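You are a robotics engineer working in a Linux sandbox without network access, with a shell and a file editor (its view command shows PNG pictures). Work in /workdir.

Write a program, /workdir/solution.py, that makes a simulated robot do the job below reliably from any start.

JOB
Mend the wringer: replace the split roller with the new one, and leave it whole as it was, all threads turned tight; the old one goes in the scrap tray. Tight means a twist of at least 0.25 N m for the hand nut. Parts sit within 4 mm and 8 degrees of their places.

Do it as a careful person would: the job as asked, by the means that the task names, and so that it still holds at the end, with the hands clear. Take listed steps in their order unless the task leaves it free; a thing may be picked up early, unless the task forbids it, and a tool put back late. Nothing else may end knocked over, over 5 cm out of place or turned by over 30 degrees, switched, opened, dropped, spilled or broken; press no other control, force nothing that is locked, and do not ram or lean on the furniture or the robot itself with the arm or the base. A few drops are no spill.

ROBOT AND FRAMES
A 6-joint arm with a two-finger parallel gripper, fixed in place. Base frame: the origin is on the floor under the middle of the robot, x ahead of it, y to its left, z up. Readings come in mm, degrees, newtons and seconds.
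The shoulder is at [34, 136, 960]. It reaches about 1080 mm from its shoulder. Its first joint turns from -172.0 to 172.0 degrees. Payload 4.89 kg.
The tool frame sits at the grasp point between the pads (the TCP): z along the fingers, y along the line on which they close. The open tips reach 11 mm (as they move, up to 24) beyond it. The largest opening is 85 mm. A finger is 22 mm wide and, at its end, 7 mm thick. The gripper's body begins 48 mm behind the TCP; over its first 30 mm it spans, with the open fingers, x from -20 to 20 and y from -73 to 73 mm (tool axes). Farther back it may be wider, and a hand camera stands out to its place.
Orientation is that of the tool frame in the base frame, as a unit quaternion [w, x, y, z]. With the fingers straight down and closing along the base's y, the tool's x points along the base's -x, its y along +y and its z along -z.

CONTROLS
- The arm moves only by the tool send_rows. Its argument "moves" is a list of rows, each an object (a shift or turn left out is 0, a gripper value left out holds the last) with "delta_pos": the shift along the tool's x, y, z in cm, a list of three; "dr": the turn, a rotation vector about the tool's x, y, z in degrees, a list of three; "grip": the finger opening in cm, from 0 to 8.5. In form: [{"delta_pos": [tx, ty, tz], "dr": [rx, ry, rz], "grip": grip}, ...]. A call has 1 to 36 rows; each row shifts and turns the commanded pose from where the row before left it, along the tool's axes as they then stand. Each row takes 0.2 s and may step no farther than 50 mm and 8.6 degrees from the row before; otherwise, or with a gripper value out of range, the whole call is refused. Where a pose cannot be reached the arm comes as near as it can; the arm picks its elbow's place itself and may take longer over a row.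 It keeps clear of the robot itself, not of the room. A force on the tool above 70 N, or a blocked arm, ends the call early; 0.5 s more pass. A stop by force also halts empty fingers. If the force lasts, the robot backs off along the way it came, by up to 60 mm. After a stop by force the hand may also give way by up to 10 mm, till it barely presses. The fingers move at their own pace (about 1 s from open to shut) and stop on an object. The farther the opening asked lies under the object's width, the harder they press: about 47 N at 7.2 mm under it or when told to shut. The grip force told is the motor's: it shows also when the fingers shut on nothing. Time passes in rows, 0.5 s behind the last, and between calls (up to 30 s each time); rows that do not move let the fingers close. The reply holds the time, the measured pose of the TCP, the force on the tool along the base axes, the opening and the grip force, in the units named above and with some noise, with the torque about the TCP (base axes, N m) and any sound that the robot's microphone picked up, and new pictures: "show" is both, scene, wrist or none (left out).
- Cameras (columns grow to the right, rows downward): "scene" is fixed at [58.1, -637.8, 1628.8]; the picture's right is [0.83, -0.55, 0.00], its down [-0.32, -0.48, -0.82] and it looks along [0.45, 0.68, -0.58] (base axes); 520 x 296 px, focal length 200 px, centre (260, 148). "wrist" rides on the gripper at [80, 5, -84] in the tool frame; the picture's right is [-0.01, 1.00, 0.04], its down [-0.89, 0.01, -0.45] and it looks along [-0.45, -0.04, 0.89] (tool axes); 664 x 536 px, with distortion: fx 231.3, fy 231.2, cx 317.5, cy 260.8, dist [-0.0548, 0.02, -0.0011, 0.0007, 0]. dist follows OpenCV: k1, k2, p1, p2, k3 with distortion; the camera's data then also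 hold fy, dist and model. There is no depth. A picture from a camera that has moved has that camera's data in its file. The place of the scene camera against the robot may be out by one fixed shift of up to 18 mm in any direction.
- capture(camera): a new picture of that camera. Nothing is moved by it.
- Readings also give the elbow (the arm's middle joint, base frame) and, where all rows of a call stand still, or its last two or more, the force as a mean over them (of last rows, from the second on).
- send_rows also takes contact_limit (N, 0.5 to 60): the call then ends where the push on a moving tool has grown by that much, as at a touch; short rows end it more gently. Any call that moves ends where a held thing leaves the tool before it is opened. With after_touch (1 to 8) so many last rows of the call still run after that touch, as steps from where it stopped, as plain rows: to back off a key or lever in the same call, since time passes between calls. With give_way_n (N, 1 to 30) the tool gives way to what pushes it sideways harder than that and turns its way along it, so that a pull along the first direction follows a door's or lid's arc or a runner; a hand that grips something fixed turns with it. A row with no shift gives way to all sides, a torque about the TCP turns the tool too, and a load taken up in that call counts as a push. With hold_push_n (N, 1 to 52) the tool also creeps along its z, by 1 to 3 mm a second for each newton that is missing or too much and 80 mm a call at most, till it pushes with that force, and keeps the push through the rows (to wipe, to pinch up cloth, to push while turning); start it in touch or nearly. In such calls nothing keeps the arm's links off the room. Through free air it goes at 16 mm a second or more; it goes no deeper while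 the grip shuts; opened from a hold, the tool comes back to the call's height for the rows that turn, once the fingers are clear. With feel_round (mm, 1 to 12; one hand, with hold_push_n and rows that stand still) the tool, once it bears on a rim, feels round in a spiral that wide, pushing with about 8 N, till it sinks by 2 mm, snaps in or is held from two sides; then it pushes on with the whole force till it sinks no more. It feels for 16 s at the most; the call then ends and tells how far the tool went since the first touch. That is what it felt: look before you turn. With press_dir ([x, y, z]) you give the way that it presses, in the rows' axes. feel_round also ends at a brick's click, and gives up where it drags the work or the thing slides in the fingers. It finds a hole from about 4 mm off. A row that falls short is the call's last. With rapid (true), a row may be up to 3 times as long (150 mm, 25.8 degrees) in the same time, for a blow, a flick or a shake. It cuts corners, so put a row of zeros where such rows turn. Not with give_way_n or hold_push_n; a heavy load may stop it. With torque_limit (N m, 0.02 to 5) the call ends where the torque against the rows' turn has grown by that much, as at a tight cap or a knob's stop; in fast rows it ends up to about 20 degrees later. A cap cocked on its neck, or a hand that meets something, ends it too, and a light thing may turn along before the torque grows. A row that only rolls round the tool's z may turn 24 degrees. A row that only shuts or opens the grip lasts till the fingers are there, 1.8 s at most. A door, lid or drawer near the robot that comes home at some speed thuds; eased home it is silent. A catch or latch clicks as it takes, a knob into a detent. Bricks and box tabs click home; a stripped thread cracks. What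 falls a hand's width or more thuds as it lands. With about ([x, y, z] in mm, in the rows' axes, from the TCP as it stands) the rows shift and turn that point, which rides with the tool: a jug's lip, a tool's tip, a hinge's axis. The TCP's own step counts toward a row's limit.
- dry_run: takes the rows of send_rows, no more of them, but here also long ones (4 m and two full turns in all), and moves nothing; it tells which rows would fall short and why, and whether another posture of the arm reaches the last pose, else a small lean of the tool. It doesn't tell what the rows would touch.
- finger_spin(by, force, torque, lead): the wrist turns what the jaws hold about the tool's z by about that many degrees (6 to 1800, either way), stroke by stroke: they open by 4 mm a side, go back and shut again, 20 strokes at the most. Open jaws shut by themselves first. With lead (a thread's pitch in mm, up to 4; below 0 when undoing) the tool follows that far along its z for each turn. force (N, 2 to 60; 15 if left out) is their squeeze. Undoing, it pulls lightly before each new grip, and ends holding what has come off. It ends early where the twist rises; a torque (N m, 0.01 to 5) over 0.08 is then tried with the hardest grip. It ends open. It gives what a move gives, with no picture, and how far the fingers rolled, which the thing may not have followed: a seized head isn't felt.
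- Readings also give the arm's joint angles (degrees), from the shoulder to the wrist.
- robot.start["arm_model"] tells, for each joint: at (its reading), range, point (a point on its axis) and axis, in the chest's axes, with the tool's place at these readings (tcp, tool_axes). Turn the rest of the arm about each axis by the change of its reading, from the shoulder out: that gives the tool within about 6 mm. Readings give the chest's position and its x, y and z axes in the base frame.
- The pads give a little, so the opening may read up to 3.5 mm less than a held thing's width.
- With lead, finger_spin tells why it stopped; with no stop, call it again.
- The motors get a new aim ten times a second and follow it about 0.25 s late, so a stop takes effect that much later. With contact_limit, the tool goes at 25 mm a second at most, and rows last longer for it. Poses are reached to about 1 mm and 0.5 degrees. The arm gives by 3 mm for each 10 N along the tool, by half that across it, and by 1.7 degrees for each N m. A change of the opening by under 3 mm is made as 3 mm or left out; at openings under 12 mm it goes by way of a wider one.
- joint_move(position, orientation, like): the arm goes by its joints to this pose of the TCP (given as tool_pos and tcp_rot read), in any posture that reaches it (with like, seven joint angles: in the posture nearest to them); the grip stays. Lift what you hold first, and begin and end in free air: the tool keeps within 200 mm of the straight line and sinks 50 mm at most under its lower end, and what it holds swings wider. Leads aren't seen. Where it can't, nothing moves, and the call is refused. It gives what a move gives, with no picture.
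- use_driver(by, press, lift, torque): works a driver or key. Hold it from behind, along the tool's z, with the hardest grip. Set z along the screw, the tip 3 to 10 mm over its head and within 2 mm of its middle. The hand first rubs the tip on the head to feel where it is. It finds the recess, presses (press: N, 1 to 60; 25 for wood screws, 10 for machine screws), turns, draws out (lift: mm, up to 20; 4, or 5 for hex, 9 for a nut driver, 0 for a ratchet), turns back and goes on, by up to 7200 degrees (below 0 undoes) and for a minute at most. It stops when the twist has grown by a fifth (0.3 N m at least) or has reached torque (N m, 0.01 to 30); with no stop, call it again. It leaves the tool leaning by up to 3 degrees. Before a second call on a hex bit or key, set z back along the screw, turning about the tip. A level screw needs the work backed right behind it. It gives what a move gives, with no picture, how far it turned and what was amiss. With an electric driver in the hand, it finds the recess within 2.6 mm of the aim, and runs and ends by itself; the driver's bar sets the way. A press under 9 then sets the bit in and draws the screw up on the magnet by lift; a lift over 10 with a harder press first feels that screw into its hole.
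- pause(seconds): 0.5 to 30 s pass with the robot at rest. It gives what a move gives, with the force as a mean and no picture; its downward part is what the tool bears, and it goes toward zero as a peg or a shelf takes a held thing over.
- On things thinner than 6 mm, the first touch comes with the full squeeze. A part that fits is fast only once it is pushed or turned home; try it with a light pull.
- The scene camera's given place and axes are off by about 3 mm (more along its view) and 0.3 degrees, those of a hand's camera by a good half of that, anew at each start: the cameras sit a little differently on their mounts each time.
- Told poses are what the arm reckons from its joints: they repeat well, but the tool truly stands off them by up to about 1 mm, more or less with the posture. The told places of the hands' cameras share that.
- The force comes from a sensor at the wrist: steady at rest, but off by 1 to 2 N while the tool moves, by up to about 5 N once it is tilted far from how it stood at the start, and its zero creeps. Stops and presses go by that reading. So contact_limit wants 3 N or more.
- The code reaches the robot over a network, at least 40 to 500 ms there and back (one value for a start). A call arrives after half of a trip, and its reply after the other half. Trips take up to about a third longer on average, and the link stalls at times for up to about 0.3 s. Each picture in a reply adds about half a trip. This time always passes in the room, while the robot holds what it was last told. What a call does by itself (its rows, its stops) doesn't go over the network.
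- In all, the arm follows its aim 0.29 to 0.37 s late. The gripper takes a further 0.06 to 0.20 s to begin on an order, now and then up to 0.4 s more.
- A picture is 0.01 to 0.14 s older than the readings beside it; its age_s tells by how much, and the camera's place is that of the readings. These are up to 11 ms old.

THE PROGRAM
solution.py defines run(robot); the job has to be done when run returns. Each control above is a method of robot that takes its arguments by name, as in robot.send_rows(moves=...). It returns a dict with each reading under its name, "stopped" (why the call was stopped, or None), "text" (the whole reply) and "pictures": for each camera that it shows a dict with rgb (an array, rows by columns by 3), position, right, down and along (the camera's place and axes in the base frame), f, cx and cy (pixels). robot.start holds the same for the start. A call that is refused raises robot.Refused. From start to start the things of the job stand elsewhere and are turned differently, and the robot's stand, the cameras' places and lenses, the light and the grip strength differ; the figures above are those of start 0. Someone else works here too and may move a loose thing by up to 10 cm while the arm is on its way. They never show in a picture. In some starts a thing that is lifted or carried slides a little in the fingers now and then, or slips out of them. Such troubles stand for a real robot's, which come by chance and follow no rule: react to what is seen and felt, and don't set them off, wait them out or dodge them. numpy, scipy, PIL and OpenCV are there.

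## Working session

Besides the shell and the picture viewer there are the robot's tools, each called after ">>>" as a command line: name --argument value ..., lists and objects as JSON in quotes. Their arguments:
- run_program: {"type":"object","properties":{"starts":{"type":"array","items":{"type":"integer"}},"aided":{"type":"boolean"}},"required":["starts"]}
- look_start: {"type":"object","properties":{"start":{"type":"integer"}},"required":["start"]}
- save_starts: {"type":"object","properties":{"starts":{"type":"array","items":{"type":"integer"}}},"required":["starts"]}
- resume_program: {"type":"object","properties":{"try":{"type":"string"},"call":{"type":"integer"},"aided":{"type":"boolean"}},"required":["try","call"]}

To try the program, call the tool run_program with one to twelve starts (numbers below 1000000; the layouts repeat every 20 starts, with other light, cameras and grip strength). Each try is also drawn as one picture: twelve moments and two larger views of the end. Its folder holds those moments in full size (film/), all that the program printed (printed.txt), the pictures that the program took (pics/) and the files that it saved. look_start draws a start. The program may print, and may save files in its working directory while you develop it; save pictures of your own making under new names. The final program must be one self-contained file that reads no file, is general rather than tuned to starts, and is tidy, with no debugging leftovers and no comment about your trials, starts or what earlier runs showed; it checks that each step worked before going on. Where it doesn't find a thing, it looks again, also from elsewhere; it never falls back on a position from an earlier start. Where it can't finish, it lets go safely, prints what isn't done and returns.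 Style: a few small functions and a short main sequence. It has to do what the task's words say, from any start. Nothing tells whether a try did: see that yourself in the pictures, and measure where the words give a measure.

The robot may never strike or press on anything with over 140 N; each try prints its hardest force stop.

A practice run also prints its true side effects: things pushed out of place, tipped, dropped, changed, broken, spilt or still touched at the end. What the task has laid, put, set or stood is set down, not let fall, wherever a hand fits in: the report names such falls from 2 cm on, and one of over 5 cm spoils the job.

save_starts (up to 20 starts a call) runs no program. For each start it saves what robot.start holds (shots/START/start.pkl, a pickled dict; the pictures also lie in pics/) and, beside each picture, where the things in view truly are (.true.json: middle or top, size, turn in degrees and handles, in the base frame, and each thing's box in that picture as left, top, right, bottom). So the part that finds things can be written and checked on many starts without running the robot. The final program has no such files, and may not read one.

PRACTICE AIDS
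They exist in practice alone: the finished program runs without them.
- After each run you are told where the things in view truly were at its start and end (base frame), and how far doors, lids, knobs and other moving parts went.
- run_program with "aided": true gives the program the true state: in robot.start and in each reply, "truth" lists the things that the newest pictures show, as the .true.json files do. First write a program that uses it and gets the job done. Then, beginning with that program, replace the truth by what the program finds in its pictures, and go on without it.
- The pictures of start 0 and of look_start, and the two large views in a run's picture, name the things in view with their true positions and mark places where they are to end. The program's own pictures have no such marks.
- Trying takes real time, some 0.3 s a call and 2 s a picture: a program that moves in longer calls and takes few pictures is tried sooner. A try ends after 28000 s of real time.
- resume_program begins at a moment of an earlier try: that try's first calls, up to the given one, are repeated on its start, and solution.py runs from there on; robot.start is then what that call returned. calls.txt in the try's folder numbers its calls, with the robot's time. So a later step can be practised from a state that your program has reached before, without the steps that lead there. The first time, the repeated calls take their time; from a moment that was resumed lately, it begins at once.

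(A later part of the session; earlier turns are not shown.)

```bash
cd /workdir && cat p2_vision.py
```

```text
# ---------------------------------------------------------------- shapes: lists of (surface, corners of a convex solid)

def box(x, y, z):
    return np.array(list(itertools.product(x, y, z)), float)


def drum(radius, ends, sides=24):
    angles = np.arange(sides) * 2 * np.pi / sides
    return np.array([[radius * np.cos(a), radius * np.sin(a), z] for z in ends for a in angles])


def posed(solids, pose, scale=1.0):
    return [(surface, apply(pose, corners * scale)) for surface, corners in solids]


def scaled(solids, size):
    return posed(solids, np.eye(4), size)


def corners_of(solids):
    return np.vstack([corners for _, corners in solids])


def tip_length(opening):
    """How far the finger tips reach beyond the TCP."""
    return np.sqrt(57 ** 2 - (opening / 2 - 6) ** 2) - 32.6


def hand_shape(opening):
    tip, half = tip_length(opening), opening / 2
    finger = np.r_[box((-11, 11), (half, half + 8), (tip,)), box((-14, 14), (half, half + 27), (tip - 45,))]
    links = np.r_[box((-20, 20), (half + 2, half + 34), (tip - 38,)), box((-20, 20), (5, half / 2 + 52), (-85,))]
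    palm = np.r_[box((-20, 20), (-25, 25), (-48,)), box((-22, 22), (-40, 40), (-78,))]
    return [("dark", c) for c in (finger, finger * [1, -1, 1], links, links * [1, -1, 1], palm, drum(40, (-74, -90)))]


WRIST_SHAPE = [("dark", drum(45, (-90, -190), 12)), ("dark", drum(62, (-190, -300), 12)),
               ("dark", box((40, 110), (-30, 30), (-125, -68)))]

# The wringer's proportions; its size is measured. x runs along the rollers, z up from the table.
CHEEK_X, STUD_Y, STUD_TOP, BAR_TOP, BLOCK_TOP, TALLEST, PITCH = 124.5, 25.1, 227.0, 207.0, 36.0, 270.0, 1.25
BASE = [("red", box((-144.6, 144.6), (-59.5, 59.5), (0, 9.5)))]
CHEEKS = [("red", box((116.3 * s, 132.7 * s), (-35, 35), (9.5, 189))) for s in (1, -1)]
STUDS = [("steel", drum(4, (189, top), 8) + [CHEEK_X * s, y * s, 0])
         for s in (1, -1) for y, top in ((STUD_Y, STUD_TOP), (-STUD_Y, 200))]
DRIVE = [("white", box((-116, 116), (-21, 21), (9.5, 92))), ("wood", box((133, 200), (-8, 8), (20, 78)))]
FRAME = BASE + CHEEKS + STUDS + DRIVE
ROLLER = apply(turn(Y * 90), drum(20.95, (-114.3, 114.3), 36))
AXLE = [("steel", apply(turn(Y * 90), drum(6, (-139.5, 139.5), 8)))]
BAR = [("red", box((111.3 * s, 137.3 * s), (-36.4, 36.4), (0.5, 17))) for s in (1, -1)]
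BAR += [("wood", box((-111.3, 111.3), (-15.7, 15.7), (1.5, 16.1)))]
KNOB = [("white", drum(16.5, (6, 18)))]
NUT = [("wood", drum(9.8, (0, 6)))] + KNOB + [("wood", drum(7.3, (18, 18.4)))]
BLOCK = [("brass", box((-11, 11), (-9, 9), (0, 36)))]
BLOCK += [("brass", box((-18, 18), (10 * s, 13.5 * s), (16, 36))) for s in (1, -1)]
BLOCK += [("brass", drum(4, (36, 45), 8))]
SPRING = [("steel", drum(9, (0, 32)))]
TRAY = [("dark", box((-157, 157), (-54, 54), (4, 26)))]


# ---------------------------------------------------------------- pictures

def table_colour(rgb):
    """The colour of the bluish table top; all other colours are judged against it."""
    pixels = cv2.blur(rgb, (5, 5))[::3, ::3].reshape(-1, 3).astype(float) + 1
    pixels = pixels[(pixels[:, 2] > 70) & (pixels[:, 2] > 0.9 * pixels[:, 1])]
    if len(pixels) < 200:
        return np.array([130.0, 150.0, 170.0])
    blueness = pixels[:, 2] / pixels[:, 0]
    return np.median(pixels[blueness > 0.9 * np.percentile(blueness, 85)], axis=0)


def surfaces(image):
    red, green, blue = cv2.split(cv2.GaussianBlur(image, (0, 0), 0.8) + 0.02)
    warmth, hue = 1 - blue / red, (green - blue) / np.maximum(red - blue, 1e-3)
    dark = (red < np.where(warmth > 0.14, 0.6, 0.2)) & (red - blue < 0.2)
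    vivid = (warmth > 0.5) & ~dark
    table = (abs(warmth + 0.06) < 0.2) & (abs(2 * green / (red + blue) - 1) < 0.08) & ~dark
    yellowish = (hue >= 0.3) & (hue < 0.8) & (red > 0.2)
    striped = ndimage.grey_opening(green, 7) < 0.83 * ndimage.grey_closing(green, 7) - 0.03
    gleaming = ~vivid & (striped | ~table & (red > 0.45))
    return {"dark": dark, "table": table, "red": vivid & (hue < 0.3), "wood": vivid & yellowish,
            "brass": yellowish & (vivid | (warmth > 0.2) & (red < 0.95)),
            "white": (warmth > 0.14) & (warmth <= 0.5) & (red > 0.75),
            "steel": ndimage.binary_opening(ndimage.binary_closing(gleaming, iterations=2), iterations=2)}


class View:
    """A picture, its camera's pose, a mask for each kind of surface and one for what is hidden."""

    def __init__(self, picture, mount=np.eye(4)):
        self.eye = shift(*picture["position"])
        self.eye[:3, :3] = np.transpose([picture["right"], picture["down"], picture["along"]])
        self.eye = self.eye @ mount
        self.focal = np.array([picture["f"], picture.get("fy", picture["f"])])
        self.centre = np.array([picture["cx"], picture["cy"]]) - 0.5
        self.distortion = np.array(picture.get("dist", np.zeros(5)), float)
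        self.image = (picture["rgb"] / table_colour(picture["rgb"])).astype(np.float32)
        self.mask = surfaces(self.image)
        self.hidden = np.zeros(self.image.shape[:2], bool)

    def hide(self, solids):
        self.hidden = self.hidden | ndimage.binary_dilation(self.paint(solids), iterations=2)
        self.mask = {surface: mask & ~self.hidden for surface, mask in self.mask.items()}

    def project(self, points, mount=np.eye(4)):
        local = apply(inverse(self.eye @ mount), points)
        depth = np.maximum(local[..., 2], 0.35 * length(local, axis=-1))
        x, y = local[..., 0] / depth, local[..., 1] / depth
        k1, k2, p1, p2, k3 = self.distortion
        r = x * x + y * y
        gain = 1 + r * (k1 + r * (k2 + r * k3)) + 2 * (p1 * y + p2 * x)
        return np.stack([x * gain + p2 * r, y * gain + p1 * r], -1) * self.focal + self.centre

    def on_plane(self, pixels, height):
        """Where the rays through the pixels meet a level plane."""
        flat = cv2.undistortPoints(((pixels - self.centre) / self.focal)[:, None], np.eye(3), self.distortion)
        rays = cv2.convertPointsToHomogeneous(flat)[:, 0] @ self.eye[:3, :3].T
        return place(self.eye) + rays * ((height - self.eye[2, 3]) / np.minimum(rays[:, 2:], -0.05))

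    def outline(self, corners):
        """Points round a convex solid's outline, each as two corners and its share of the way between them."""
        local = apply(inverse(self.eye), corners)
        ring = cv2.convexHull(np.float32(local[:, :2] / np.maximum(local[:, 2:], 5)), returnPoints=False).ravel()
        ring = np.r_[ring, ring[0]]
        run = np.r_[0, np.cumsum(length(np.diff(self.project(corners[ring]), axis=0), axis=1))]
        share, side = np.modf(np.interp(np.arange(0, run[-1] + 1e-6, 2.5), run, np.arange(len(ring))))
        side = np.minimum(side.astype(int), len(ring) - 2)
        return ring[side], ring[side + 1], share

    def paint(self, solids):
        canvas = np.zeros(self.image.shape[:2], np.uint8)
        for _, corners in solids:
            pixels = self.project(blend(corners, *self.outline(corners)))
            cv2.fillPoly(canvas, [np.int32(pixels * 16)], 1, shift=4)
        return canvas.view(bool)


def mask_of(view, solids):
    return np.any([view.mask[surface] for surface in {surface for surface, _ in solids}], axis=0)


def agreement(view, solids, margin):
    """How well the solids' silhouette matches their surfaces in the view, within a margin of pixels round it."""
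    inside, mask = view.paint(solids), mask_of(view, solids)
    near = cv2.dilate(np.uint8(inside), np.ones((2 * margin + 1,) * 2)).view(bool)
    return (mask & inside).sum() / max((inside & ~view.hidden | mask & near).sum(), 0.5 * inside.sum(), 1)


def sample(image, pixels):
    return cv2.remap(image.astype(np.float32), pixels.astype(np.float32), None, cv2.INTER_LINEAR)


def blend(corners, a, b, share):
    return corners[a.astype(int)] * (1 - share[:, None]) + corners[b.astype(int)] * share[:, None]


# ---------------------------------------------------------------- fitting shapes to pictures

def edge_points(view, solids, reach):
    """Looks across each solid's outline for its edge. Later solids hide earlier ones."""
    offsets = np.arange(-reach - 3, reach + 3.1, 0.5)
    first, in_sight, found = 0, 0, []
    for index, (surface, corners) in enumerate(solids):
        a, b, share = view.outline(corners)
        spots = view.project(blend(corners, a, b, share))
        along = view.project(blend(corners, a, b, share + 0.01)) - spots
        normals = along[:, ::-1] * [1, -1] / (length(along, axis=1)[:, None] + 1e-12)
        lines = spots[:, None] + offsets[:, None] * normals[:, None]
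        covers = [s for i, s in enumerate(solids) if i > index or (i < index and s[0] == surface)]
        seen = sample(~(view.hidden | view.paint(covers)), (spots + 2 * normals)[:, None])[:, 0] > 0.9
        own, other = sample(view.mask[surface], lines), sample(~(view.mask[surface] | view.hidden), lines)
        colour = own[..., None] if surface == "steel" else sample(view.image, lines)
        slope = length(colour[:, 2:] - colour[:, :-2], axis=2)
        score = slope[:, 4:-4] * own[:, :-10] * other[:, 10:]
        rows, best = np.arange(len(spots))[:, None], score.argmax(1)[:, None] + 4 + np.arange(-2, 3)
        weight = slope[rows, best] ** 3 + 1e-12
        edges = spots + normals * ((weight * offsets[best + 1]).sum(1) / weight.sum(1))[:, None]
        found.append(np.c_[first + a, first + b, share, normals, edges][seen & (score.max(1) > 0.04)])
        first, in_sight = first + len(corners), in_sight + seen.sum()
    return np.vstack(found), in_sight


def nudge(values):
    return shift(*values[:3]) @ turn(values[3:6])


def fit_edges(views, shape, spread, reaches=(8, 4, 2), mount=lambda values: np.eye(4)):
    """Fits shape(values) to the edges seen, each value expected within its spread of zero.

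    Returns the values and the share of the outline in sight that lies on an edge."""
    spread = np.array(spread, float)
    values = np.zeros(len(spread))

    def misfit(values, edges):
        corners, gaps = corners_of(shape(values)), []
        for view, found in zip(views, edges):
            spots = view.project(blend(corners, *found[:, :3].T), mount(values))
            gaps.append(((spots - found[:, 5:]) * found[:, 3:5]).sum(1))
        return np.concatenate(gaps)

    def cost(change, values, edges, slack):
        gaps = misfit(values + change * spread, edges) / slack
        return np.r_[np.sign(gaps) * np.sqrt(np.log1p(gaps ** 2)) / 2, values / spread + change]

    for reach in reaches:
        edges, in_sight = zip(*(edge_points(view, shape(values), reach) for view in views))
        values = values + least_squares(cost, 0 * values, args=(values, edges, reach / 3), max_nfev=25).x * spread
    return values, (abs(misfit(values, edges)) < 1.5).sum() / max(sum(in_sight), 12)


def nudge_about(pivot, values):
    return pivot @ nudge(values) @ inverse(pivot)


def fit_pose(views, solids, pose, pivot, spread, reaches):
    """The pose, nudged about the pivot to where the solids lie on the edges seen, and how well they do."""
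    solids = sorted(posed(solids, pose), key=lambda solid: solid[1][:, 2].mean())
    values, quality = fit_edges(views, lambda values: posed(solids, nudge_about(pivot, values)), spread, reaches)
    return nudge_about(pivot, values) @ pose, quality


def fit_inside(views, distances, solids, pose, pivot, spread):
    """The pose, nudged about the pivot to where the solids' corners are at no distance from their masks."""
    corners = apply(pose, corners_of(solids))

    def cost(change):
        points = apply(nudge_about(pivot, change * spread), corners)
        gaps = np.concatenate([ndimage.map_coordinates(distance, view.project(points).T[::-1], order=1)
                               for view, distance in zip(views, distances)])
        return np.r_[gaps * 10 / np.sqrt(len(gaps)), (points[:, 2].min() - corners[:, 2].min()) * 3, change / 2]

    return nudge_about(pivot, least_squares(cost, np.zeros(6), max_nfev=15).x * spread) @ pose


def level_grid(frame, reach, cell):
    steps = np.arange(-reach, reach + 1, cell)
    return apply(frame, np.dstack(np.meshgrid(steps, steps) + (np.zeros((len(steps),) * 2),)))


def footprint(solids, yaw, cell, margin=0.0):
    """The solids as seen from above, grown by a margin, on a grid with their origin in the middle."""
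    half = int((length(corners_of(solids)[:, :2], axis=1).max() + 70) / cell)
    canvas = np.zeros((2 * half + 1,) * 2, np.uint8)
    for _, corners in posed(solids, turn(Z * yaw)):
        cv2.fillConvexPoly(canvas, cv2.convexHull(np.int32((corners[:, :2] / cell + half) * 16)), 1, shift=4)
    return ndimage.distance_transform_edt(canvas == 0) * cell <= margin


def table_top(view):
    """The part of the picture that the table spans."""
    labels, _ = ndimage.label(ndimage.binary_opening(view.mask["table"], iterations=3))
    sizes = np.r_[0, np.bincount(labels.ravel())[1:]]
    pixels, canvas = np.argwhere(sizes[labels] > 0.2 * sizes.max())[:, ::-1], np.zeros(labels.shape, np.uint8)
    if len(pixels):
        cv2.fillConvexPoly(canvas, cv2.convexHull(np.int32(pixels)), 1)
    return cv2.dilate(canvas, np.ones((21, 21))).view(bool)


def likely_poses(view, mask, solids, height, count=4):
    """Level poses, at a height, where the mask fills the solids' footprint and bare table lies round it."""
    top = height + 0.7 * corners_of(solids)[:, 2].max() + 0.3 * corners_of(solids)[:, 2].min()
    cell = (view.eye[2, 3] - top) / 130
    grid = level_grid(shift(*place(view.eye)[:2], top), 200 * cell, cell)
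    pixels = view.project(grid)
    plan, clutter = sample(mask, pixels), sample(0.6 * mask + 0.7 * ~(view.mask["table"] | view.hidden), pixels)
    yaws, scores = np.arange(0, 180, 4 if np.ptp(corners_of(solids)[:, 0]) > 100 else 20), []
    for yaw in yaws:
        inside = footprint(solids, yaw, cell)
        rim = footprint(solids, yaw, cell, 16) & ~footprint(solids, yaw, cell, 5)
        scores.append(cv2.filter2D(plan, -1, inside / inside.sum()) - cv2.filter2D(clutter, -1, rim / rim.sum()))
    best, poses = np.max(scores, axis=0), []
    while len(poses) < count and best.max() > 0.3:
        cell = np.unravel_index(best.argmax(), best.shape)
        poses.append(level([*grid[cell][:2], height], yaws[np.argmax([score[cell] for score in scores])]))
        best[length(grid - grid[cell], axis=2) < max(25, np.ptp(corners_of(solids)[:, 0]) / 2)] = 0
    return poses


# ---------------------------------------------------------------- finding the wringer

def wringer_pixels(view):
    """The pixels of the patch of red and wood that has most red and borders on the table, or None."""
    labels, count = ndimage.label(ndimage.binary_opening(view.mask["red"] | view.mask["wood"], iterations=2))
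    by_table = ndimage.binary_dilation(ndimage.binary_opening(view.mask["table"], iterations=2), iterations=12)
    votes = np.bincount(labels[view.mask["red"] & by_table], minlength=count + 2)[1:]
    return np.argwhere(labels == votes.argmax() + 1)[:, ::-1] if votes.max() > 400 else None


def rough_wringer(views):
    """Pose and size of the wringer from how its shape covers the red and the wood in two views."""
    patches = [wringer_pixels(view) for view in views]
    if any(patch is None for patch in patches):
        raise Trouble("the wringer is not in sight")
    layers = [[view.on_plane(patch[::5], z) for view, patch in zip(views, patches)] for z in range(600, 1100, 10)]
    points = np.vstack(min(layers, key=lambda pair: length(pair[0].mean(0) - pair[1].mean(0))))
    middle = points.mean(0)
    yaw = bearing(np.linalg.svd(points - middle, full_matrices=False)[2][0])
    across = bearing(middle - HUB) - 90
    start = level(middle, across + wrap(yaw - across, 180))
    solids = BASE + CHEEKS + posed([("wood", ROLLER[::3])], shift(z=114)) + posed(BAR, shift(z=189))
    gains = [{s: 1.0 * view.mask[s] - view.mask["table"] - 0.3 * view.mask["white"] for s in ("red", "wood")}
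             for view in views]

    def frame(values):
        size = 1 + values[4] / 250
        return start @ level(values[:3], values[3] / 3) @ shift(z=-115 * size), size

    def loss(values):
        total = 0.0
        for view, gain in zip(views, gains):
            canvas = np.zeros(view.hidden.shape, np.uint8)
            for surface, corners in posed(solids, *frame(values)):
                hull = cv2.convexHull(np.int32(view.project(corners) * 16))
                cv2.fillConvexPoly(canvas, hull, 1 if surface == "red" else 2, shift=4)
            total -= gain["red"][canvas == 1].sum() + gain["wood"][canvas == 2].sum()
        return total

    values = np.zeros(5)
    for step in (25, -15, 8):
        options = {"initial_simplex": values + np.r_[np.zeros((1, 5)), step * np.eye(5)], "xatol": 0.5, "fatol": 20}
        values = minimize(loss, values, method="Nelder-Mead", options=options).x
    return frame(values)


def exact_wringer(views, frame, size):
    """Pose and size of the wringer, and the error of the hand camera's mount, from edges in several views."""
    def pose_and_size(values):
        return frame @ level(values[6:9] - Z * 190 * values[10], values[9]), size + values[10]

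    def shape(values):
        nuts = [posed(KNOB, shift(CHEEK_X * s, STUD_Y * s, 207.5 + rise)) for s, rise in zip((1, -1), values[11:])]
        return posed(BASE + posed(BAR, shift(z=189)) + nuts[0] + nuts[1], *pose_and_size(values))

    spread = [2, 2, 2.5, 0.2, 0.2, 0.2, 10, 10, 10, 4, 0.05, 0.7, 0.7]
    values, quality = fit_edges(views, shape, spread, (14, 8, 4, 2), nudge)
    return *pose_and_size(values), nudge(values), quality
```

```bash
cd /workdir && cat p3_task.py
```

```text
# ---------------------------------------------------------------- the parts

@dataclasses.dataclass(eq=False)
class Part:
    """A loose thing: what it is like, and what is known of its state."""
    name: str
    solids: list
    home: np.ndarray = None         # its pose in the wringer
    grips: list = ()                # tool poses in its frame, the best first
    twins: list = (np.eye(4),)      # turns that leave it the same
    tumbles: list = ()              # turns that lay it on another face
    lean: float = 12.0              # how far it may lean after a fall
    extra: list = ()                # solids that only take up room
    berth: tuple = (0, -220, 35)    # where to park it, in the wringer's frame, and the room wanted round it
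    spring: "Part" = None           # what stands on it
    fell: bool = False
    rise: float = 0.0               # how far above its home it rests
    grip: np.ndarray = None         # the grip chosen, its width there, and the room left for the hand
    width: float = 0.0
    room: float = 0.0

    def __post_init__(self):
        low, high = corners_of(self.solids).min(0), corners_of(self.solids).max(0)
        self.bottom, self.middle = min(0.0, low[2]), (low + high) / 2
        self.pose, self.fitted = self.home, self.home is not None
        self.bulk = [*self.solids, *self.extra]
        self.looks = [self.solids, self.bulk] if self.spring else [self.solids]

    def use(self, grip):
        local = [apply(inverse(grip), corners) for _, corners in self.solids]
        self.grip = grip
        self.width = np.ptp(np.vstack([c for c in local if c[:, 0].min() < 15 and c[:, 0].max() > -15])[:, 1])

    def resting(self, point, rotation):
        """The pose in which the part, so turned, rests with its middle over the point."""
        pose = rotation @ shift(*-self.middle)
        return shift(*point - Z * apply(pose, corners_of(self.solids))[:, 2].min()) @ pose


def grips(width, points, depth, pitches=(0,), headings=(0,)):
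    """Tool poses round one of the points, with the tips the depth below it; a pitch lowers the camera."""
    poses = []
    for pitch, point, heading in itertools.product(pitches, points, headings):
        beyond = (depth - 11 * abs(np.sin(np.radians(pitch)))) / np.cos(np.radians(pitch))
        poses.append(level(point, heading) @ DOWN @ turn(Y * -pitch) @ shift(z=beyond - tip_length(width)))
    return poses


ALL_ROUND, ON_SIDE = [turn(Z * angle) for angle in range(0, 360, 30)], turn(Y * 90)


def make_nut(frame, size, side):
    home = frame @ level(size * np.array([CHEEK_X * side, STUD_Y * side, BAR_TOP]), 90)
    holds = grips(33 * size, [Z * 12 * size], 12 * size - 3.5, (0, 7, 12, 17))
    return Part("hand nut", scaled(NUT, size), home, holds, ALL_ROUND, [ON_SIDE, ON_SIDE @ ON_SIDE], lean=4,
                berth=(130 * side, -125, 25))


def make_block(frame, size, side):
    """A block is carried with its spring standing on it."""
    holds = grips(18 * size, [Z * 22 * size], 9 * size, (0, 15, -15))
    spring = Part("spring", scaled(SPRING, size), None, holds, ALL_ROUND, [ON_SIDE], lean=0)
    home = frame @ level(size * np.array([CHEEK_X * side, 0, 120]), 90 * side)
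    holds = grips(27 * size, [(-5, 0, 29 * size)], 7 * size, (0, 6, -6, 12, -12), (0, 180))
    return Part("bearing block", scaled(BLOCK, size), home, holds, tumbles=[turn(Y * 75), ON_SIDE @ turn(Z * 90)],
                extra=posed(spring.solids, shift(z=BLOCK_TOP * size)), berth=(45 * side, -130, 25), spring=spring)


def make_bar(frame, size):
    """The bar is gripped off its middle, so that the camera sees one end of it."""
    holds = grips(31.5 * size, [(111 * size - 92, 0, 9 * size)], 9 * size - 3, (0, 8, -8))
    return Part("top bar", scaled(BAR, size), frame @ shift(z=189 * size),
                [turn(Z * end) @ hold for hold in holds for end in (0, 180)])


def make_roller(frame, size, name, surface):
    holds = grips(42 * size, np.outer((0, 20, -20, 40), X), 12 * size, (0, -10, 10, -20, -30, -40))
    twins = [turn(Z * end) @ turn(X * roll) for roll in (0, 12, -12, 24, -24, 36, -36) for end in (0, 180)]
    return Part(name, [(surface, ROLLER * size)], frame @ shift(z=114 * size), holds, twins, extra=scaled(AXLE, size))


# ---------------------------------------------------------------- the workplace

class Bench:
    """What the robot knows of its workplace, and its means of looking at it."""

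    def __init__(self, robot):
        self.robot, self.arm = robot, Arm(robot)
        self.camera = inverse(self.arm.pose) @ View(robot.start["pictures"]["wrist"]).eye
        self.mount, self.safe_height, self.held, self.snags = np.eye(4), HUB[2] + 230, None, []

    def set_wringer(self, frame, size):
        self.frame, self.size, self.table = frame, size, frame[2, 3]
        self.safe_height = self.table + TALLEST * size + 65
        self.nuts = [make_nut(frame, size, side) for side in (1, -1)]
        self.blocks = [make_block(frame, size, side) for side in (1, -1)]
        self.bar, self.tray = make_bar(frame, size), Part("scrap tray", scaled(TRAY, size))
        self.old = make_roller(frame, size, "split roller", "wood")
        self.new = make_roller(frame, size, "new roller", "white")
        self.new.pose, self.new.fitted = None, False
        self.parts = [self.tray, self.bar, self.old, self.new] + self.blocks + self.nuts

    def surroundings(self, part):
        """The solids of all else that is known to stand about."""
        ignored = (part, self.held, self.tray if part is self.old else None)
        others = [p for p in self.parts if p not in ignored and p.pose is not None]
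        return posed(FRAME, self.frame, self.size) + [solid for p in others for solid in posed(p.bulk, p.pose)]

    def travel(self, pose, opening=None):
        self.arm.travel(pose, self.safe_height, opening)

    def look(self):
        view = View(self.robot.capture(camera="wrist")["pictures"]["wrist"], self.mount)
        view.hide(posed(hand_shape(self.arm.width), self.arm.pose))
        return view

    def look_at(self, target, distance, heading=None):
        """A view of the target from above, past what the hand holds, leaning outward as far as the arm needs."""
        sight = turn([28 if self.held else 0, -15, 0])[:3, 2]
        inward = unit((HUB - target) * [1, 1, 0])
        upright = turn(Z * (bearing(inward) if heading is None else heading)) @ DOWN
        for lean, back in itertools.product(range(0, 50, 5), range(distance, distance + 300, 20)):
            pose = shift(*target) @ turn(np.cross(Z, inward) * lean) @ upright
            pose = pose @ shift(*-sight * back - place(self.camera))
            if pose[2, 3] > self.safe_height - (0 if self.held else 35) and reachable(pose):
                self.travel(pose, None if self.held else 85)
                view = self.look()
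                if self.held:
                    view.hide(posed(self.held.bulk, self.arm.pose @ inverse(self.held.grip), 1.1))
                return view
        raise Trouble("a place can't be looked at")

    def look_from_two_sides(self, target, distance):
        across = unit(np.cross(Z, target - HUB))
        return [self.look_at(target + across * side, distance) for side in (-90, 90)]


def sight_wringer(bench):
    """Sweeps the hand camera round the robot until the wringer shows; returns a point near it."""
    off_the_mast = max(0.0, MAST_SWING + 15 - posture(bench.arm.aim)[0])
    bench.arm.move(level(HUB, off_the_mast) @ shift(*-HUB) @ bench.arm.aim)
    for azimuth in (-20, 20, -60, 60, -85, 100):
        station = level(HUB, azimuth) @ level([480, 0, 280], 180) @ DOWN
        bench.arm.move(at_height(station, bench.arm.aim[2, 3]), station)
        view = bench.look()
        pixels = wringer_pixels(view)
        if pixels is not None:
            yield np.median(view.on_plane(pixels, HUB[2] - 100), axis=0)


def measure_wringer(bench, spot):
    bench.set_wringer(*rough_wringer(bench.look_from_two_sides(spot, 450)))
    frame, size = bench.frame, bench.size
    views = [bench.look_at(apply(frame, size * np.array(target)), distance, yaw_of(frame) + heading)
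             for target, distance, heading in (((0, -30, 0), 460, -90), ((85, -20, 200), 200, 0),
                                               ((0, 0, 200), 200, -90), ((-85, -20, 200), 200, -180))]
    frame, size, mount, quality = exact_wringer(views, frame, size)
    if quality < 0.45:
        raise Trouble("what is in sight is not the wringer")
    bench.mount = mount
    bench.set_wringer(frame, size)


def touch_wringer(bench):
    """Feels the top of the bar and corrects the heights that the camera gave."""
    top = bench.frame @ level(Z * (BAR_TOP * bench.size + tip_length(20)), -90) @ DOWN
    bench.travel(raised(top, 14), 20)
    if not bench.arm.feel(raised(top, -10), 4, 1.0):
        raise Trouble("the top bar is not where it was seen")
    error = bench.arm.pose[2, 3] - top[2, 3]
    bench.arm.move(raised(top, 30))
    bench.mount = inverse(bench.camera) @ shift(z=-error) @ bench.camera @ bench.mount
    bench.set_wringer(raised(bench.frame, error), bench.size)


def survey(bench):
    for spot in sight_wringer(bench):
        bench.mount = np.eye(4)
        try:
            measure_wringer(bench, spot)
        except Trouble:
            continue
        return touch_wringer(bench)
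    raise Trouble("the wringer was not found")


def in_tray(bench):
    """The pose of the split roller in the middle of the scrap tray."""
    return at_height(bench.tray.pose, bench.table + 4 * bench.size - bench.old.bottom)


def leeway(part, pose):
    """The pivot and the spreads for fitting a part on the table; one that fell may lean on something."""
    tilt = part.lean * part.fell + 0.01
    return shift(*apply(pose, part.middle)), np.array([8, 8, tilt / 2 + (0.7 if part.tumbles else 3), tilt, tilt, 8])


def tidied(part, pose):
    """The pose without a slight tilt, and with the same end ahead as before."""
    if pose[2, 2] > 0.997:
        pose = level(apply(pose, part.middle), yaw_of(pose)) @ shift(*-part.middle)
    reversed_ends = part.pose is not None and is_upright(pose) and pose[:3, 0] @ part.pose[:3, 0] < 0
    return pose @ turn(Z * 180 * reversed_ends)


def guesses(bench, views, part):
    """For each place where the part may lie, the last known one first, the poses that it may have there."""
    if part.pose is not None and not part.fell:
        yield [level(place(part.pose), yaw_of(part.pose))]
    if part is bench.old and bench.tray.pose is not None:
        yield [in_tray(bench)]
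    ways = [heading @ tumble for heading in ALL_ROUND for tumble in (np.eye(4), *part.tumbles)]
    for view in views[::-1]:
        mask = mask_of(view, part.looks[-1]) & table_top(view)
        for pose in likely_poses(view, mask, part.solids, bench.table - part.bottom):
            yield [part.resting(place(pose), way) for way in ways] if part.fell and part.tumbles else [pose]


def likeness(views, part, pose, margin=20):
    """How well the part's silhouette at the pose agrees with the views."""
    return max(np.mean([agreement(view, posed(solids, pose), margin) for view in views]) for solids in part.looks)


def recognise(bench, views, part):
    """The pose at which the part lies on the table in these views, or None."""
    for view in views:
        view.hide(bench.surroundings(part))
    distances = [ndimage.distance_transform_edt(~(mask_of(view, part.looks[-1]) | view.hidden)) for view in views]
    best, found = 1.2 if part.tumbles else 1.3, None
    for poses in guesses(bench, views, part):
        poses = [fit_inside(views, distances, part.solids, pose, *leeway(part, pose)) for pose in poses]
        for pose in [pose for pose in poses if likeness(views, part, pose) > 0.35]:
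            pose, quality = fit_pose(views, part.solids, pose, *leeway(part, pose), (8, 4, 2))
            if (score := quality + likeness(views, part, pose)) > best:
                best, found = score, tidied(part, pose)
        if best > 1.55:
            break
    return found


def find(bench, part):
    """Looks for a part where it was last, then all over the table; returns two views that have it in their middle."""
    side = 1 if part in (bench.tray, bench.old) else -1
    spots = [apply(bench.frame, [x * side, y, 0]) for x, y in
             ((310, -30), (0, -170), (0, 200), (500, -30), (-310, -30), (280, -200), (-280, -200), (-500, -30))]
    for spot in ([] if part.pose is None else [place(at_height(part.pose, bench.table))]) + spots:
        for _ in range(2):
            views = bench.look_from_two_sides(spot, 400)
            pose = recognise(bench, views, part)
            if pose is None:
                break
            if length(place(pose) - spot) < 140:
                part.pose = pose
                return views
            spot = place(pose)
    raise Trouble(f"the {part.name} was not found")


def parking_spot(bench, part, berth=None):
    """A place near the part's berth that is free for it and the fingers; a nut leaves room for the bar."""
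    cell = 5
    grid = level_grid(bench.frame, 500, cell)
    x, y, _ = np.moveaxis(level_grid(np.eye(4), 500, cell), 2, 0)
    views = bench.look_from_two_sides(apply(bench.frame, [0, -190, 0]), 420)
    free = np.any([sample(view.mask["table"], view.project(grid)) > 0.5 for view in views], axis=0)
    offset = np.moveaxis(grid - HUB, 2, 0)[:2]
    handy = (y < -120) & (bearing(offset) > MAST_SWING + 20) & (abs(np.hypot(*offset) - 620) < 250)
    free = ndimage.binary_closing(free)
    for thing in [bench.bar, part] if bench.bar.fitted and part in bench.nuts else [part]:
        home, (wish_x, wish_y, enough) = inverse(bench.frame) @ thing.home, berth or thing.berth
        outline = footprint(thing.solids + posed(hand_shape(35)[:2], thing.grips[0]), yaw_of(home), cell)
        room = ndimage.distance_transform_edt(cv2.erode(np.uint8(free), np.uint8(outline))) * cell
        merit = np.minimum(room, enough) - np.hypot(x - wish_x, y - wish_y) / 15
        best = np.unravel_index(np.argmax(np.where(handy & (room > 12), merit, -np.inf)), x.shape)
        if room[best] <= 12:
            raise Trouble(f"there is no room for the {thing.name}")
        reach = np.ptp(apply(home, corners_of(thing.solids)), axis=0) / 2
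        free &= (abs(x - x[best]) > reach[0]) | (abs(y - y[best]) > reach[1])
    return level(grid[best] - Z * part.bottom, yaw_of(part.home))
```

```bash
cd /workdir && cat p4_work.py
```

```text
# ---------------------------------------------------------------- taking and placing

PLAY, SQUEEZE = 16.0, 7.0


@functools.cache
def hand_hulls(opening):
    """The faces of the hand's solids, and the corners of those behind the fingers."""
    hand = hand_shape(opening) + WRIST_SHAPE
    return [ConvexHull(corners).equations for _, corners in hand], corners_of(hand[2:])


def way_up(bench, part, pose):
    """How far the part has to rise from a pose to be free: in the wringer, until it clears the studs."""
    if pose[2, 3] < bench.table + 80 * bench.size:
        return 25.0
    return max(bench.table + STUD_TOP * bench.size + 8 - pose[2, 3] - part.bottom, 5.0)


def pose_judge(bench, part):
    """A function that picks, of the part's like poses, the one with most room for the hand, and tells how much."""
    share = np.linspace(0, 1, 12)[:, None]
    points = np.vstack([a + share * (b - a) for _, corners in bench.surroundings(part) + bench.snags
                        for a, b in itertools.combinations(corners[::len(corners) // 8], 2)])
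    easiest = posture(bench.arm.aim)[1] if bench.held else 0.0

    def room(pose):
        tool = pose @ part.grip
        if not reachable(tool, raised(tool, way_up(bench, part, pose) + 10)):
            return -1000.0
        hulls, corners = hand_hulls(round(part.width + PLAY))
        near = points[length((points - apply(tool, Z * -70))[:, :2], axis=1) < 150]
        local = np.vstack([apply(inverse(raised(tool, height)), near) for height in (0, 50)])
        gaps = [(local @ faces[:, :3].T + faces[:, 3]).max(1).min(initial=12) for faces in hulls]
        gap = min(*gaps, apply(tool, corners)[:, 2].min() - bench.table - 10)
        return gap - abs(posture(tool)[1] - easiest) / 100 - 10 * tool[2, 1] ** 2

    def best(poses):
        options = [pose @ twin for pose in poses for twin in (part.twins if is_upright(pose) else part.twins[:1])]
        return max(((room(pose), pose) for pose in options), key=lambda option: option[0])
    return best


def choose_grip(bench, part, goals, holds):
    """Settles on one of the holds that works both where the part is and at one of the goals."""
    best, options = pose_judge(bench, part), []
    for rank, grip in enumerate(holds):
        part.use(grip)
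        (here, pose), (there, _) = best([part.pose]), best(goals)
        awkward = 0.2 * rank + 15 * length((pose @ grip)[:2, 2]) + length(apply(inverse(grip), part.middle)[:2]) / 4
        options.append((here + there - awkward, min(here, there), pose, grip))
    _, part.room, part.pose, grip = max(options, key=lambda option: option[0])
    part.use(grip)
    if part.room < -8:
        raise Trouble(f"the hand can't get at the {part.name}")


def come_down(bench, part, pose, opening, last_stretch):
    """Brings the open hand to a pose; it feels its way down the last stretch, or all the way where room is tight."""
    if part.room < 6 and not part.fitted:
        last_stretch = bench.safe_height - pose[2, 3]
    bench.travel(within_reach(raised(pose, last_stretch)), opening)
    if last_stretch and bench.arm.feel(pose, 8):
        tips = [bench.arm.pose @ shift(0, side * (opening / 2 + 4), tip_length(opening)) for side in (1, -1)]
        bench.snags += [("unknown", apply(tip, box((-9, 9), (-3, 3), (-5, 0)))) for tip in tips]
        raise Trouble(f"something is in the way of the {part.name}")


def examine(bench, part, plan):
    """Goes over a part on the table with the grip of the plan and measures it; follows it if it has moved."""
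    earlier = find(bench, part) if part.pose is None or part.fell else []
    for _ in range(4):
        choose_grip(bench, part, *plan())
        expected = apply(part.pose, part.middle)
        come_down(bench, part, within_reach(raised(part.pose @ part.grip, 85)), part.width + PLAY + 10, 0)
        view = bench.look()
        pose = recognise(bench, earlier * part.fell + [view], part)
        if pose is None:
            earlier = find(bench, part)
            continue
        part.pose = pose
        if length(apply(pose, part.middle) - expected) < 8:
            return view
    raise Trouble(f"the {part.name} does not stay in its place")


def holds(bench, part):
    return abs(bench.arm.width - part.width) < 4.5


def close_on(bench, part):
    """Closes the fingers on the part; the width of one that has toppled is only roughly known."""
    width = bench.arm.grip(part.width - SQUEEZE if is_upright(part.pose) else 0)
    if not is_upright(part.pose) and width > 6:
        part.width = width
    if not holds(bench, part):
        raise Trouble(f"the fingers missed the {part.name}")


def is_between_fingers(bench, part):
    """Whether the part shows where it was measured, rather than before or behind that place."""
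    view, ahead = bench.look(), bench.arm.pose[:3, 0]
    here, *beside = [likeness([view], part, shift(*ahead * way) @ part.pose, 40)
                     for way in (0, -20, 20, -50, 50, -80, 80)]
    return here > max(0.2, *beside) - 0.03


def grasp(bench, part, target):
    come_down(bench, part, target, part.width + PLAY, 35)
    if not (part.fitted or is_between_fingers(bench, part)):
        raise Trouble(f"the {part.name} is no longer where it was seen")
    close_on(bench, part)


def lift(bench, part):
    bench.held, part.fitted = part, False
    if bench.arm.feel(raised(bench.arm.aim, way_up(bench, part, part.pose)), 25):
        raise Trouble(f"the {part.name} did not come up")


def take(bench, part, goals, options):
    choose_grip(bench, part, goals, options)
    grasp(bench, part, part.pose @ part.grip)
    lift(bench, part)


def check_hold(bench, part):
    """Measures how the part sits in the fingers, as it may have slid."""
    if not holds(bench, part):
        raise Trouble(f"the {part.name} has left the fingers")
    view, tool, grip, best = bench.look(), bench.arm.pose, part.grip, 0.3
    for x, z in ((0, 0), (0, 8), (10, 0), (-10, 0), (0, -8)):
        pose, quality = fit_pose([view], part.solids, tool @ shift(x, 0, z) @ inverse(grip), tool @ shift(z=12),
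                                 [3, 0.5, 3, 0.5, 2, 0.5], (20, 10, 5, 3))
        if quality > best + 0.12:
            best, part.grip = quality, inverse(pose) @ tool
        if best > 0.65:
            break


def release(bench, part):
    bench.arm.grip(part.width + PLAY)
    bench.held = None
    bench.arm.move(raised(bench.arm.aim, 35))


def set_down(bench, part, goals):
    """Lowers the held part at one of the goals until it rests there; after a mishap it may touch down early."""
    _, goal = pose_judge(bench, part)(goals)
    bench.travel(raised(goal @ part.grip, 50))
    check_hold(bench, part)
    target = goal @ part.grip
    bench.arm.move(raised(target, 40))
    margin, force = (35, 4 if part.tumbles else 12) if part.fell else (8, 4)
    if bench.arm.feel(raised(target, margin), 8) or not bench.arm.feel(raised(target, -12), force, 1.5):
        raise Trouble(f"the {part.name} did not come to rest")
    part.pose, part.fell = goal, False
    release(bench, part)


def lower_in(bench, part):
    """Lowers the held part into its seat, trying round about where it is held up too high."""
    _, seat = pose_judge(bench, part)([part.home])
    arm, way = bench.arm, way_up(bench, part, seat)
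    bench.travel(raised(seat @ part.grip, way + 8))
    check_hold(bench, part)
    ring = [(np.cos(a), np.sin(a)) for a in np.radians([0, 180, 90, 270, 45, 225, 135, 315])]
    for x, y in [(0, 0)] + [np.multiply(side, radius) for radius in (2, 4) for side in ring]:
        target = seat @ shift(x, y) @ part.grip
        arm.move(raised(target, way))
        touched = arm.feel(raised(target, part.rise + 6), 12, 2.5) or arm.feel(raised(target, -12), 6, 1.5)
        height = arm.pose[2, 3] - target[2, 3]
        if not touched or not holds(bench, part):
            break
        if height < part.rise + (4 if part in bench.nuts else 6):
            part.pose, part.fitted, part.fell, part.rise = seat, True, False, height
            return release(bench, part)
        arm.move(raised(arm.aim, 7))
        way = height + 7
    raise Trouble(f"the {part.name} did not go into its place")


# ---------------------------------------------------------------- parts that have toppled

def lengthwise(pose):
    """The direction of a toppled part that has to be turned up: toward its top, or any if it is upside down."""
    return pose[:3, 2] if pose[2, 2] > -0.7 else -pose[:3, 0]


def lying_grips(bench, part, pitches, headings):
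    middle = apply(part.pose, part.middle)
    frame = inverse(part.pose) @ level(middle, bearing(lengthwise(part.pose)))
    central = grips(30, [0 * X], min(middle[2] - bench.table - 2, 10), pitches, headings)
    return [frame @ grip @ shift(aside) for grip in central for aside in (0, 5, -5)]


def plan_for(bench, part, goals, free_spot):
    """Where to take a part next, and the grips for it. One that has toppled is first laid in a free spot with its
    top toward the robot, and then given a quarter turn there."""
    if is_upright(part.pose):
        return goals, part.grips
    spot, attitude, axis = free_spot(), turn(rotation_of(part.pose)), lengthwise(part.pose)
    askew = wrap(bearing(HUB - spot) - bearing(axis))
    if part.pose[2, 2] < -0.7:
        part.pose, askew = part.pose @ turn(Z * -askew), 0
        attitude, axis = turn(rotation_of(part.pose)), lengthwise(part.pose)
    if abs(askew) > 45 or length(apply(part.pose, part.middle) - spot) > 45:
        return ([part.resting(spot, turn(Z * askew) @ attitude)],
                lying_grips(bench, part, (0, -15, 15, -30), (0, 180, 90, 270)))
    tipped = turn(unit(np.cross(axis, Z)) * np.degrees(np.arccos(axis[2]))) @ attitude
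    return ([part.resting(spot, turn(Z * (askew + yaw)) @ tipped) for yaw in (90, -90, 115, -115, 65, -65)],
            lying_grips(bench, part, (28,), (0,)))


def make_ready(bench, part, goals):
    """Finds a part on the table, stands it up if it has toppled, and gives a bare block its spring back."""
    free_spot = functools.cache(lambda: place(parking_spot(bench, part, (-230, -170, 70))))
    plan = functools.partial(plan_for, bench, part, goals, free_spot)
    for _ in range(8):
        view = examine(bench, part, plan)
        if not is_upright(part.pose):
            stations, options = plan()
            take(bench, part, stations, options)
            set_down(bench, part, stations)
            part.fell = True
        elif part.spring and is_bare(bench, view, part):
            put_spring_on(bench, part)
        else:
            return
    raise Trouble(f"the {part.name} could not be put right")


def is_bare(bench, view, block):
    coils = posed([("steel", drum(7, (40, 66), 12))], block.pose, bench.size)
    return agreement(view, coils, 0) < 0.3


def put_spring_on(bench, block):
    """Moves a bare block clear of its spring, which may lie against it, and stands the spring on it."""
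    spring, goals = block.spring, [parking_spot(bench, block, (0, -170, 45))]
    spring.pose, spring.fitted, spring.fell, spring.rise = block.pose, False, True, 0.0
    take(bench, block, goals, block.grips)
    set_down(bench, block, goals)
    spring.home = block.pose @ shift(z=BLOCK_TOP * bench.size)
    persist(put_in, bench, spring)


# ---------------------------------------------------------------- the hand nuts

def hand_on(nut, heading, rise):
    return level(place(nut.home) + Z * rise, heading) @ nut.grip


def plan_strokes(nut):
    """Takes the most upright grip that can turn the nut far enough; returns its headings, anticlockwise."""
    for grip in nut.grips:
        nut.use(grip)
        swing = posture(hand_on(nut, 0, 0))[0]
        runs = itertools.groupby(swing + np.arange(12, 349, 8), lambda heading: reachable(
            hand_on(nut, heading, 0), hand_on(nut, heading, 40)))
        headings = max((list(run) for fits, run in runs if fits), key=len, default=[])
        if len(headings) > 12:
            return headings
    raise Trouble("a hand nut is out of reach")


def stroke(arm, nut, headings, start, end, brisk=True, **limits):
    """Turns the hand about the stud; halfway it rises or sinks with the thread."""
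    if brisk and nut.grip is nut.grips[0]:
        headings = headings[:-1:3] + headings[-1:]
    half = len(headings) // 2
    poses = [hand_on(nut, h, start) for h in headings[:half + 1]] + [hand_on(nut, h, end) for h in headings[half:]]
    return arm.follow(between(arm.aim, poses[0], 5, 8) + poses[1:], **limits)


def regrip(bench, nut, headings, rise):
    """Lets go of the nut, swings back to the first of the headings and grips it again."""
    bench.arm.grip(nut.width + PLAY)
    reached = np.argmin(abs(wrap(np.array(headings) - yaw_of(bench.arm.aim))))
    if not stroke(bench.arm, nut, headings[reached::-1], rise, rise):
        raise Trouble("the hand was stopped at a nut")
    close_on(bench, nut)


def unscrew(bench, nut):
    """Undoes the nut until it follows a light pull; notes how far the thread took it up."""
    arm, headings = bench.arm, plan_strokes(nut)
    lead = PITCH * np.ptp(headings) / 360
    grasp(bench, nut, hand_on(nut, headings[0], 0))
    for rise in np.arange(lead, 16, lead):
        if not stroke(arm, nut, headings, rise - lead, rise):
            raise Trouble("a hand nut did not turn")
        if rise > 4 and not arm.feel(raised(arm.aim, 7), 6, 1.5):
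            for either in bench.nuts:
                either.rise = either.rise if either.fitted and either.rise else max(either.rise, rise + 0.5)
            nut.pose = raised(nut.home, rise + 7)
            return lift(bench, nut)
        regrip(bench, nut, headings, rise)
    raise Trouble("a hand nut did not come off")


def takes_twist(arm, nut, headings):
    """Turns the nut on in small steps and tells whether it holds against a firm twist."""
    for heading in headings[0] - np.arange(4, 90, 4):
        arm.follow(between(arm.aim, hand_on(nut, heading, nut.rise), 1, 3))
        if arm.torque[2] > 0.45:
            break
    return arm.torque[2] > 0.33


def tighten(bench, nut):
    arm, headings = bench.arm, plan_strokes(nut)[::-1]
    lead = PITCH * np.ptp(headings) / 360
    grasp(bench, nut, hand_on(nut, headings[0], nut.rise))
    for _ in range(int((nut.rise + 8) / lead)):
        lower = max(nut.rise - lead, 0)
        if stroke(arm, nut, headings, nut.rise, lower, lower > 1.2, torque_limit=0.17):
            nut.rise = lower
        else:
            regrip(bench, nut, headings, nut.rise)
            if takes_twist(arm, nut, headings):
                if nut.rise > 4:
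                    raise Trouble("a hand nut has jammed short of the bar")
                return release(bench, nut)
        regrip(bench, nut, headings, nut.rise)
    raise Trouble("a hand nut does not come tight")


# ---------------------------------------------------------------- the steps of the job

def fetch(bench, part, goals):
    """Takes a part into the hand, from the wringer or from the table."""
    if part.fitted and part in bench.nuts:
        return unscrew(bench, part)
    if not part.fitted:
        make_ready(bench, part, goals)
    take(bench, part, goals, part.grips)


def take_off(bench, part):
    if not part.fitted:
        return find(bench, part)
    goals = [parking_spot(bench, part)]
    fetch(bench, part, goals)
    set_down(bench, part, goals)


def tray_places(bench):
    """Finds the tray and returns poses in which the roller lies within it."""
    find(bench, bench.tray)
    return [in_tray(bench) @ shift(along) for along in (0, 6, -6)]


def scrap(bench, roller):
    fetch(bench, roller, tray_places(bench))
    set_down(bench, roller, tray_places(bench))
    find(bench, roller)
    offset = place(inverse(tray_places(bench)[0]) @ roller.pose)
    if max(abs(offset[:2])) > 40 * bench.size:
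        raise Trouble("the split roller is not in the tray")


def make_way(bench, block):
    """Slides the roller away from the block's seat, as the block would come down on its end."""
    roller = bench.new
    choose_grip(bench, roller, [roller.pose], roller.grips)
    grasp(bench, roller, roller.pose @ roller.grip)
    away = unit((place(roller.home) - place(block.home)) * [1, 1, 0])
    bench.arm.feel(shift(*away * 5) @ bench.arm.aim, 12, 1)
    release(bench, roller)


def put_in(bench, part):
    if part in bench.blocks:
        if part.fitted:
            take_off(bench, part)
        make_way(bench, part)
    fetch(bench, part, [part.home])
    lower_in(bench, part)


def open_and_rise(bench):
    bench.held = None
    bench.arm.grip(bench.arm.width + PLAY)
    bench.arm.move(within_reach(raised(bench.arm.aim, 35)))


def free_hand(bench, part):
    """After trouble: sets a held part down again, or notes where a lost one went."""
    arm, held = bench.arm, bench.held
    if held:
        held.fell, last = True, arm.pose @ inverse(held.grip)
        if holds(bench, held):
            arm.feel(raised(arm.aim, way_up(bench, held, last)), 25)
            stays_out = held is not bench.old and apply(held.pose, held.middle)[2] > bench.table + 45
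            return set_down(bench, held, [parking_spot(bench, held) if stays_out else held.pose])
        held.fitted = held in bench.parts and length((place(last) - place(held.home))[:2]) < 12
        held.pose = held.home if held.fitted else level([*place(last)[:2], bench.table - held.bottom], yaw_of(last))
    elif part.fell or not part.fitted:
        part.fell, part.fitted = True, False
    open_and_rise(bench)


def persist(step, bench, part):
    """Does a step, and after trouble does it afresh."""
    bench.snags = []
    for attempt in range(6):
        try:
            if attempt:
                free_hand(bench, part)
            return step(bench, part)
        except (Trouble, bench.robot.Refused) as trouble:
            print("Trouble:", trouble)
    raise Defeat(f"the {part.name} could not be dealt with")


def withdraw(bench):
    """Lowers what the hand may still hold until it rests on something, and takes the open hand clear."""
    arm = bench.arm
    with contextlib.suppress(Trouble, bench.robot.Refused):
        if bench.held and holds(bench, bench.held):
            arm.feel(at_height(arm.aim, bench.table + 15), 6)
        open_and_rise(bench)
        arm.move(within_reach(at_height(arm.aim, max(arm.aim[2, 3], bench.safe_height + 30))))


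def plan_job(bench):
    steps = [(take_off, part) for part in bench.nuts + [bench.bar] + bench.blocks] + [(scrap, bench.old)]
    steps += [(put_in, part) for part in [bench.new] + bench.blocks + [bench.bar] + bench.nuts]
    return steps + [(tighten, nut) for nut in bench.nuts[::-1]]


def run(robot):
    bench, steps = Bench(robot), []
    try:
        survey(bench)
        steps = plan_job(bench)
        for step, part in list(steps):
            persist(step, bench, part)
            steps.pop(0)
        print("The wringer is mended.")
    except (Trouble, Defeat, robot.Refused) as trouble:
        left = ", ".join(f"{step.__name__.replace('_', ' ')} the {part.name}" for step, part in steps)
        print(f"Stopped, as {trouble}. Not done: {left or 'the whole job'}.")
    withdraw(bench)
```

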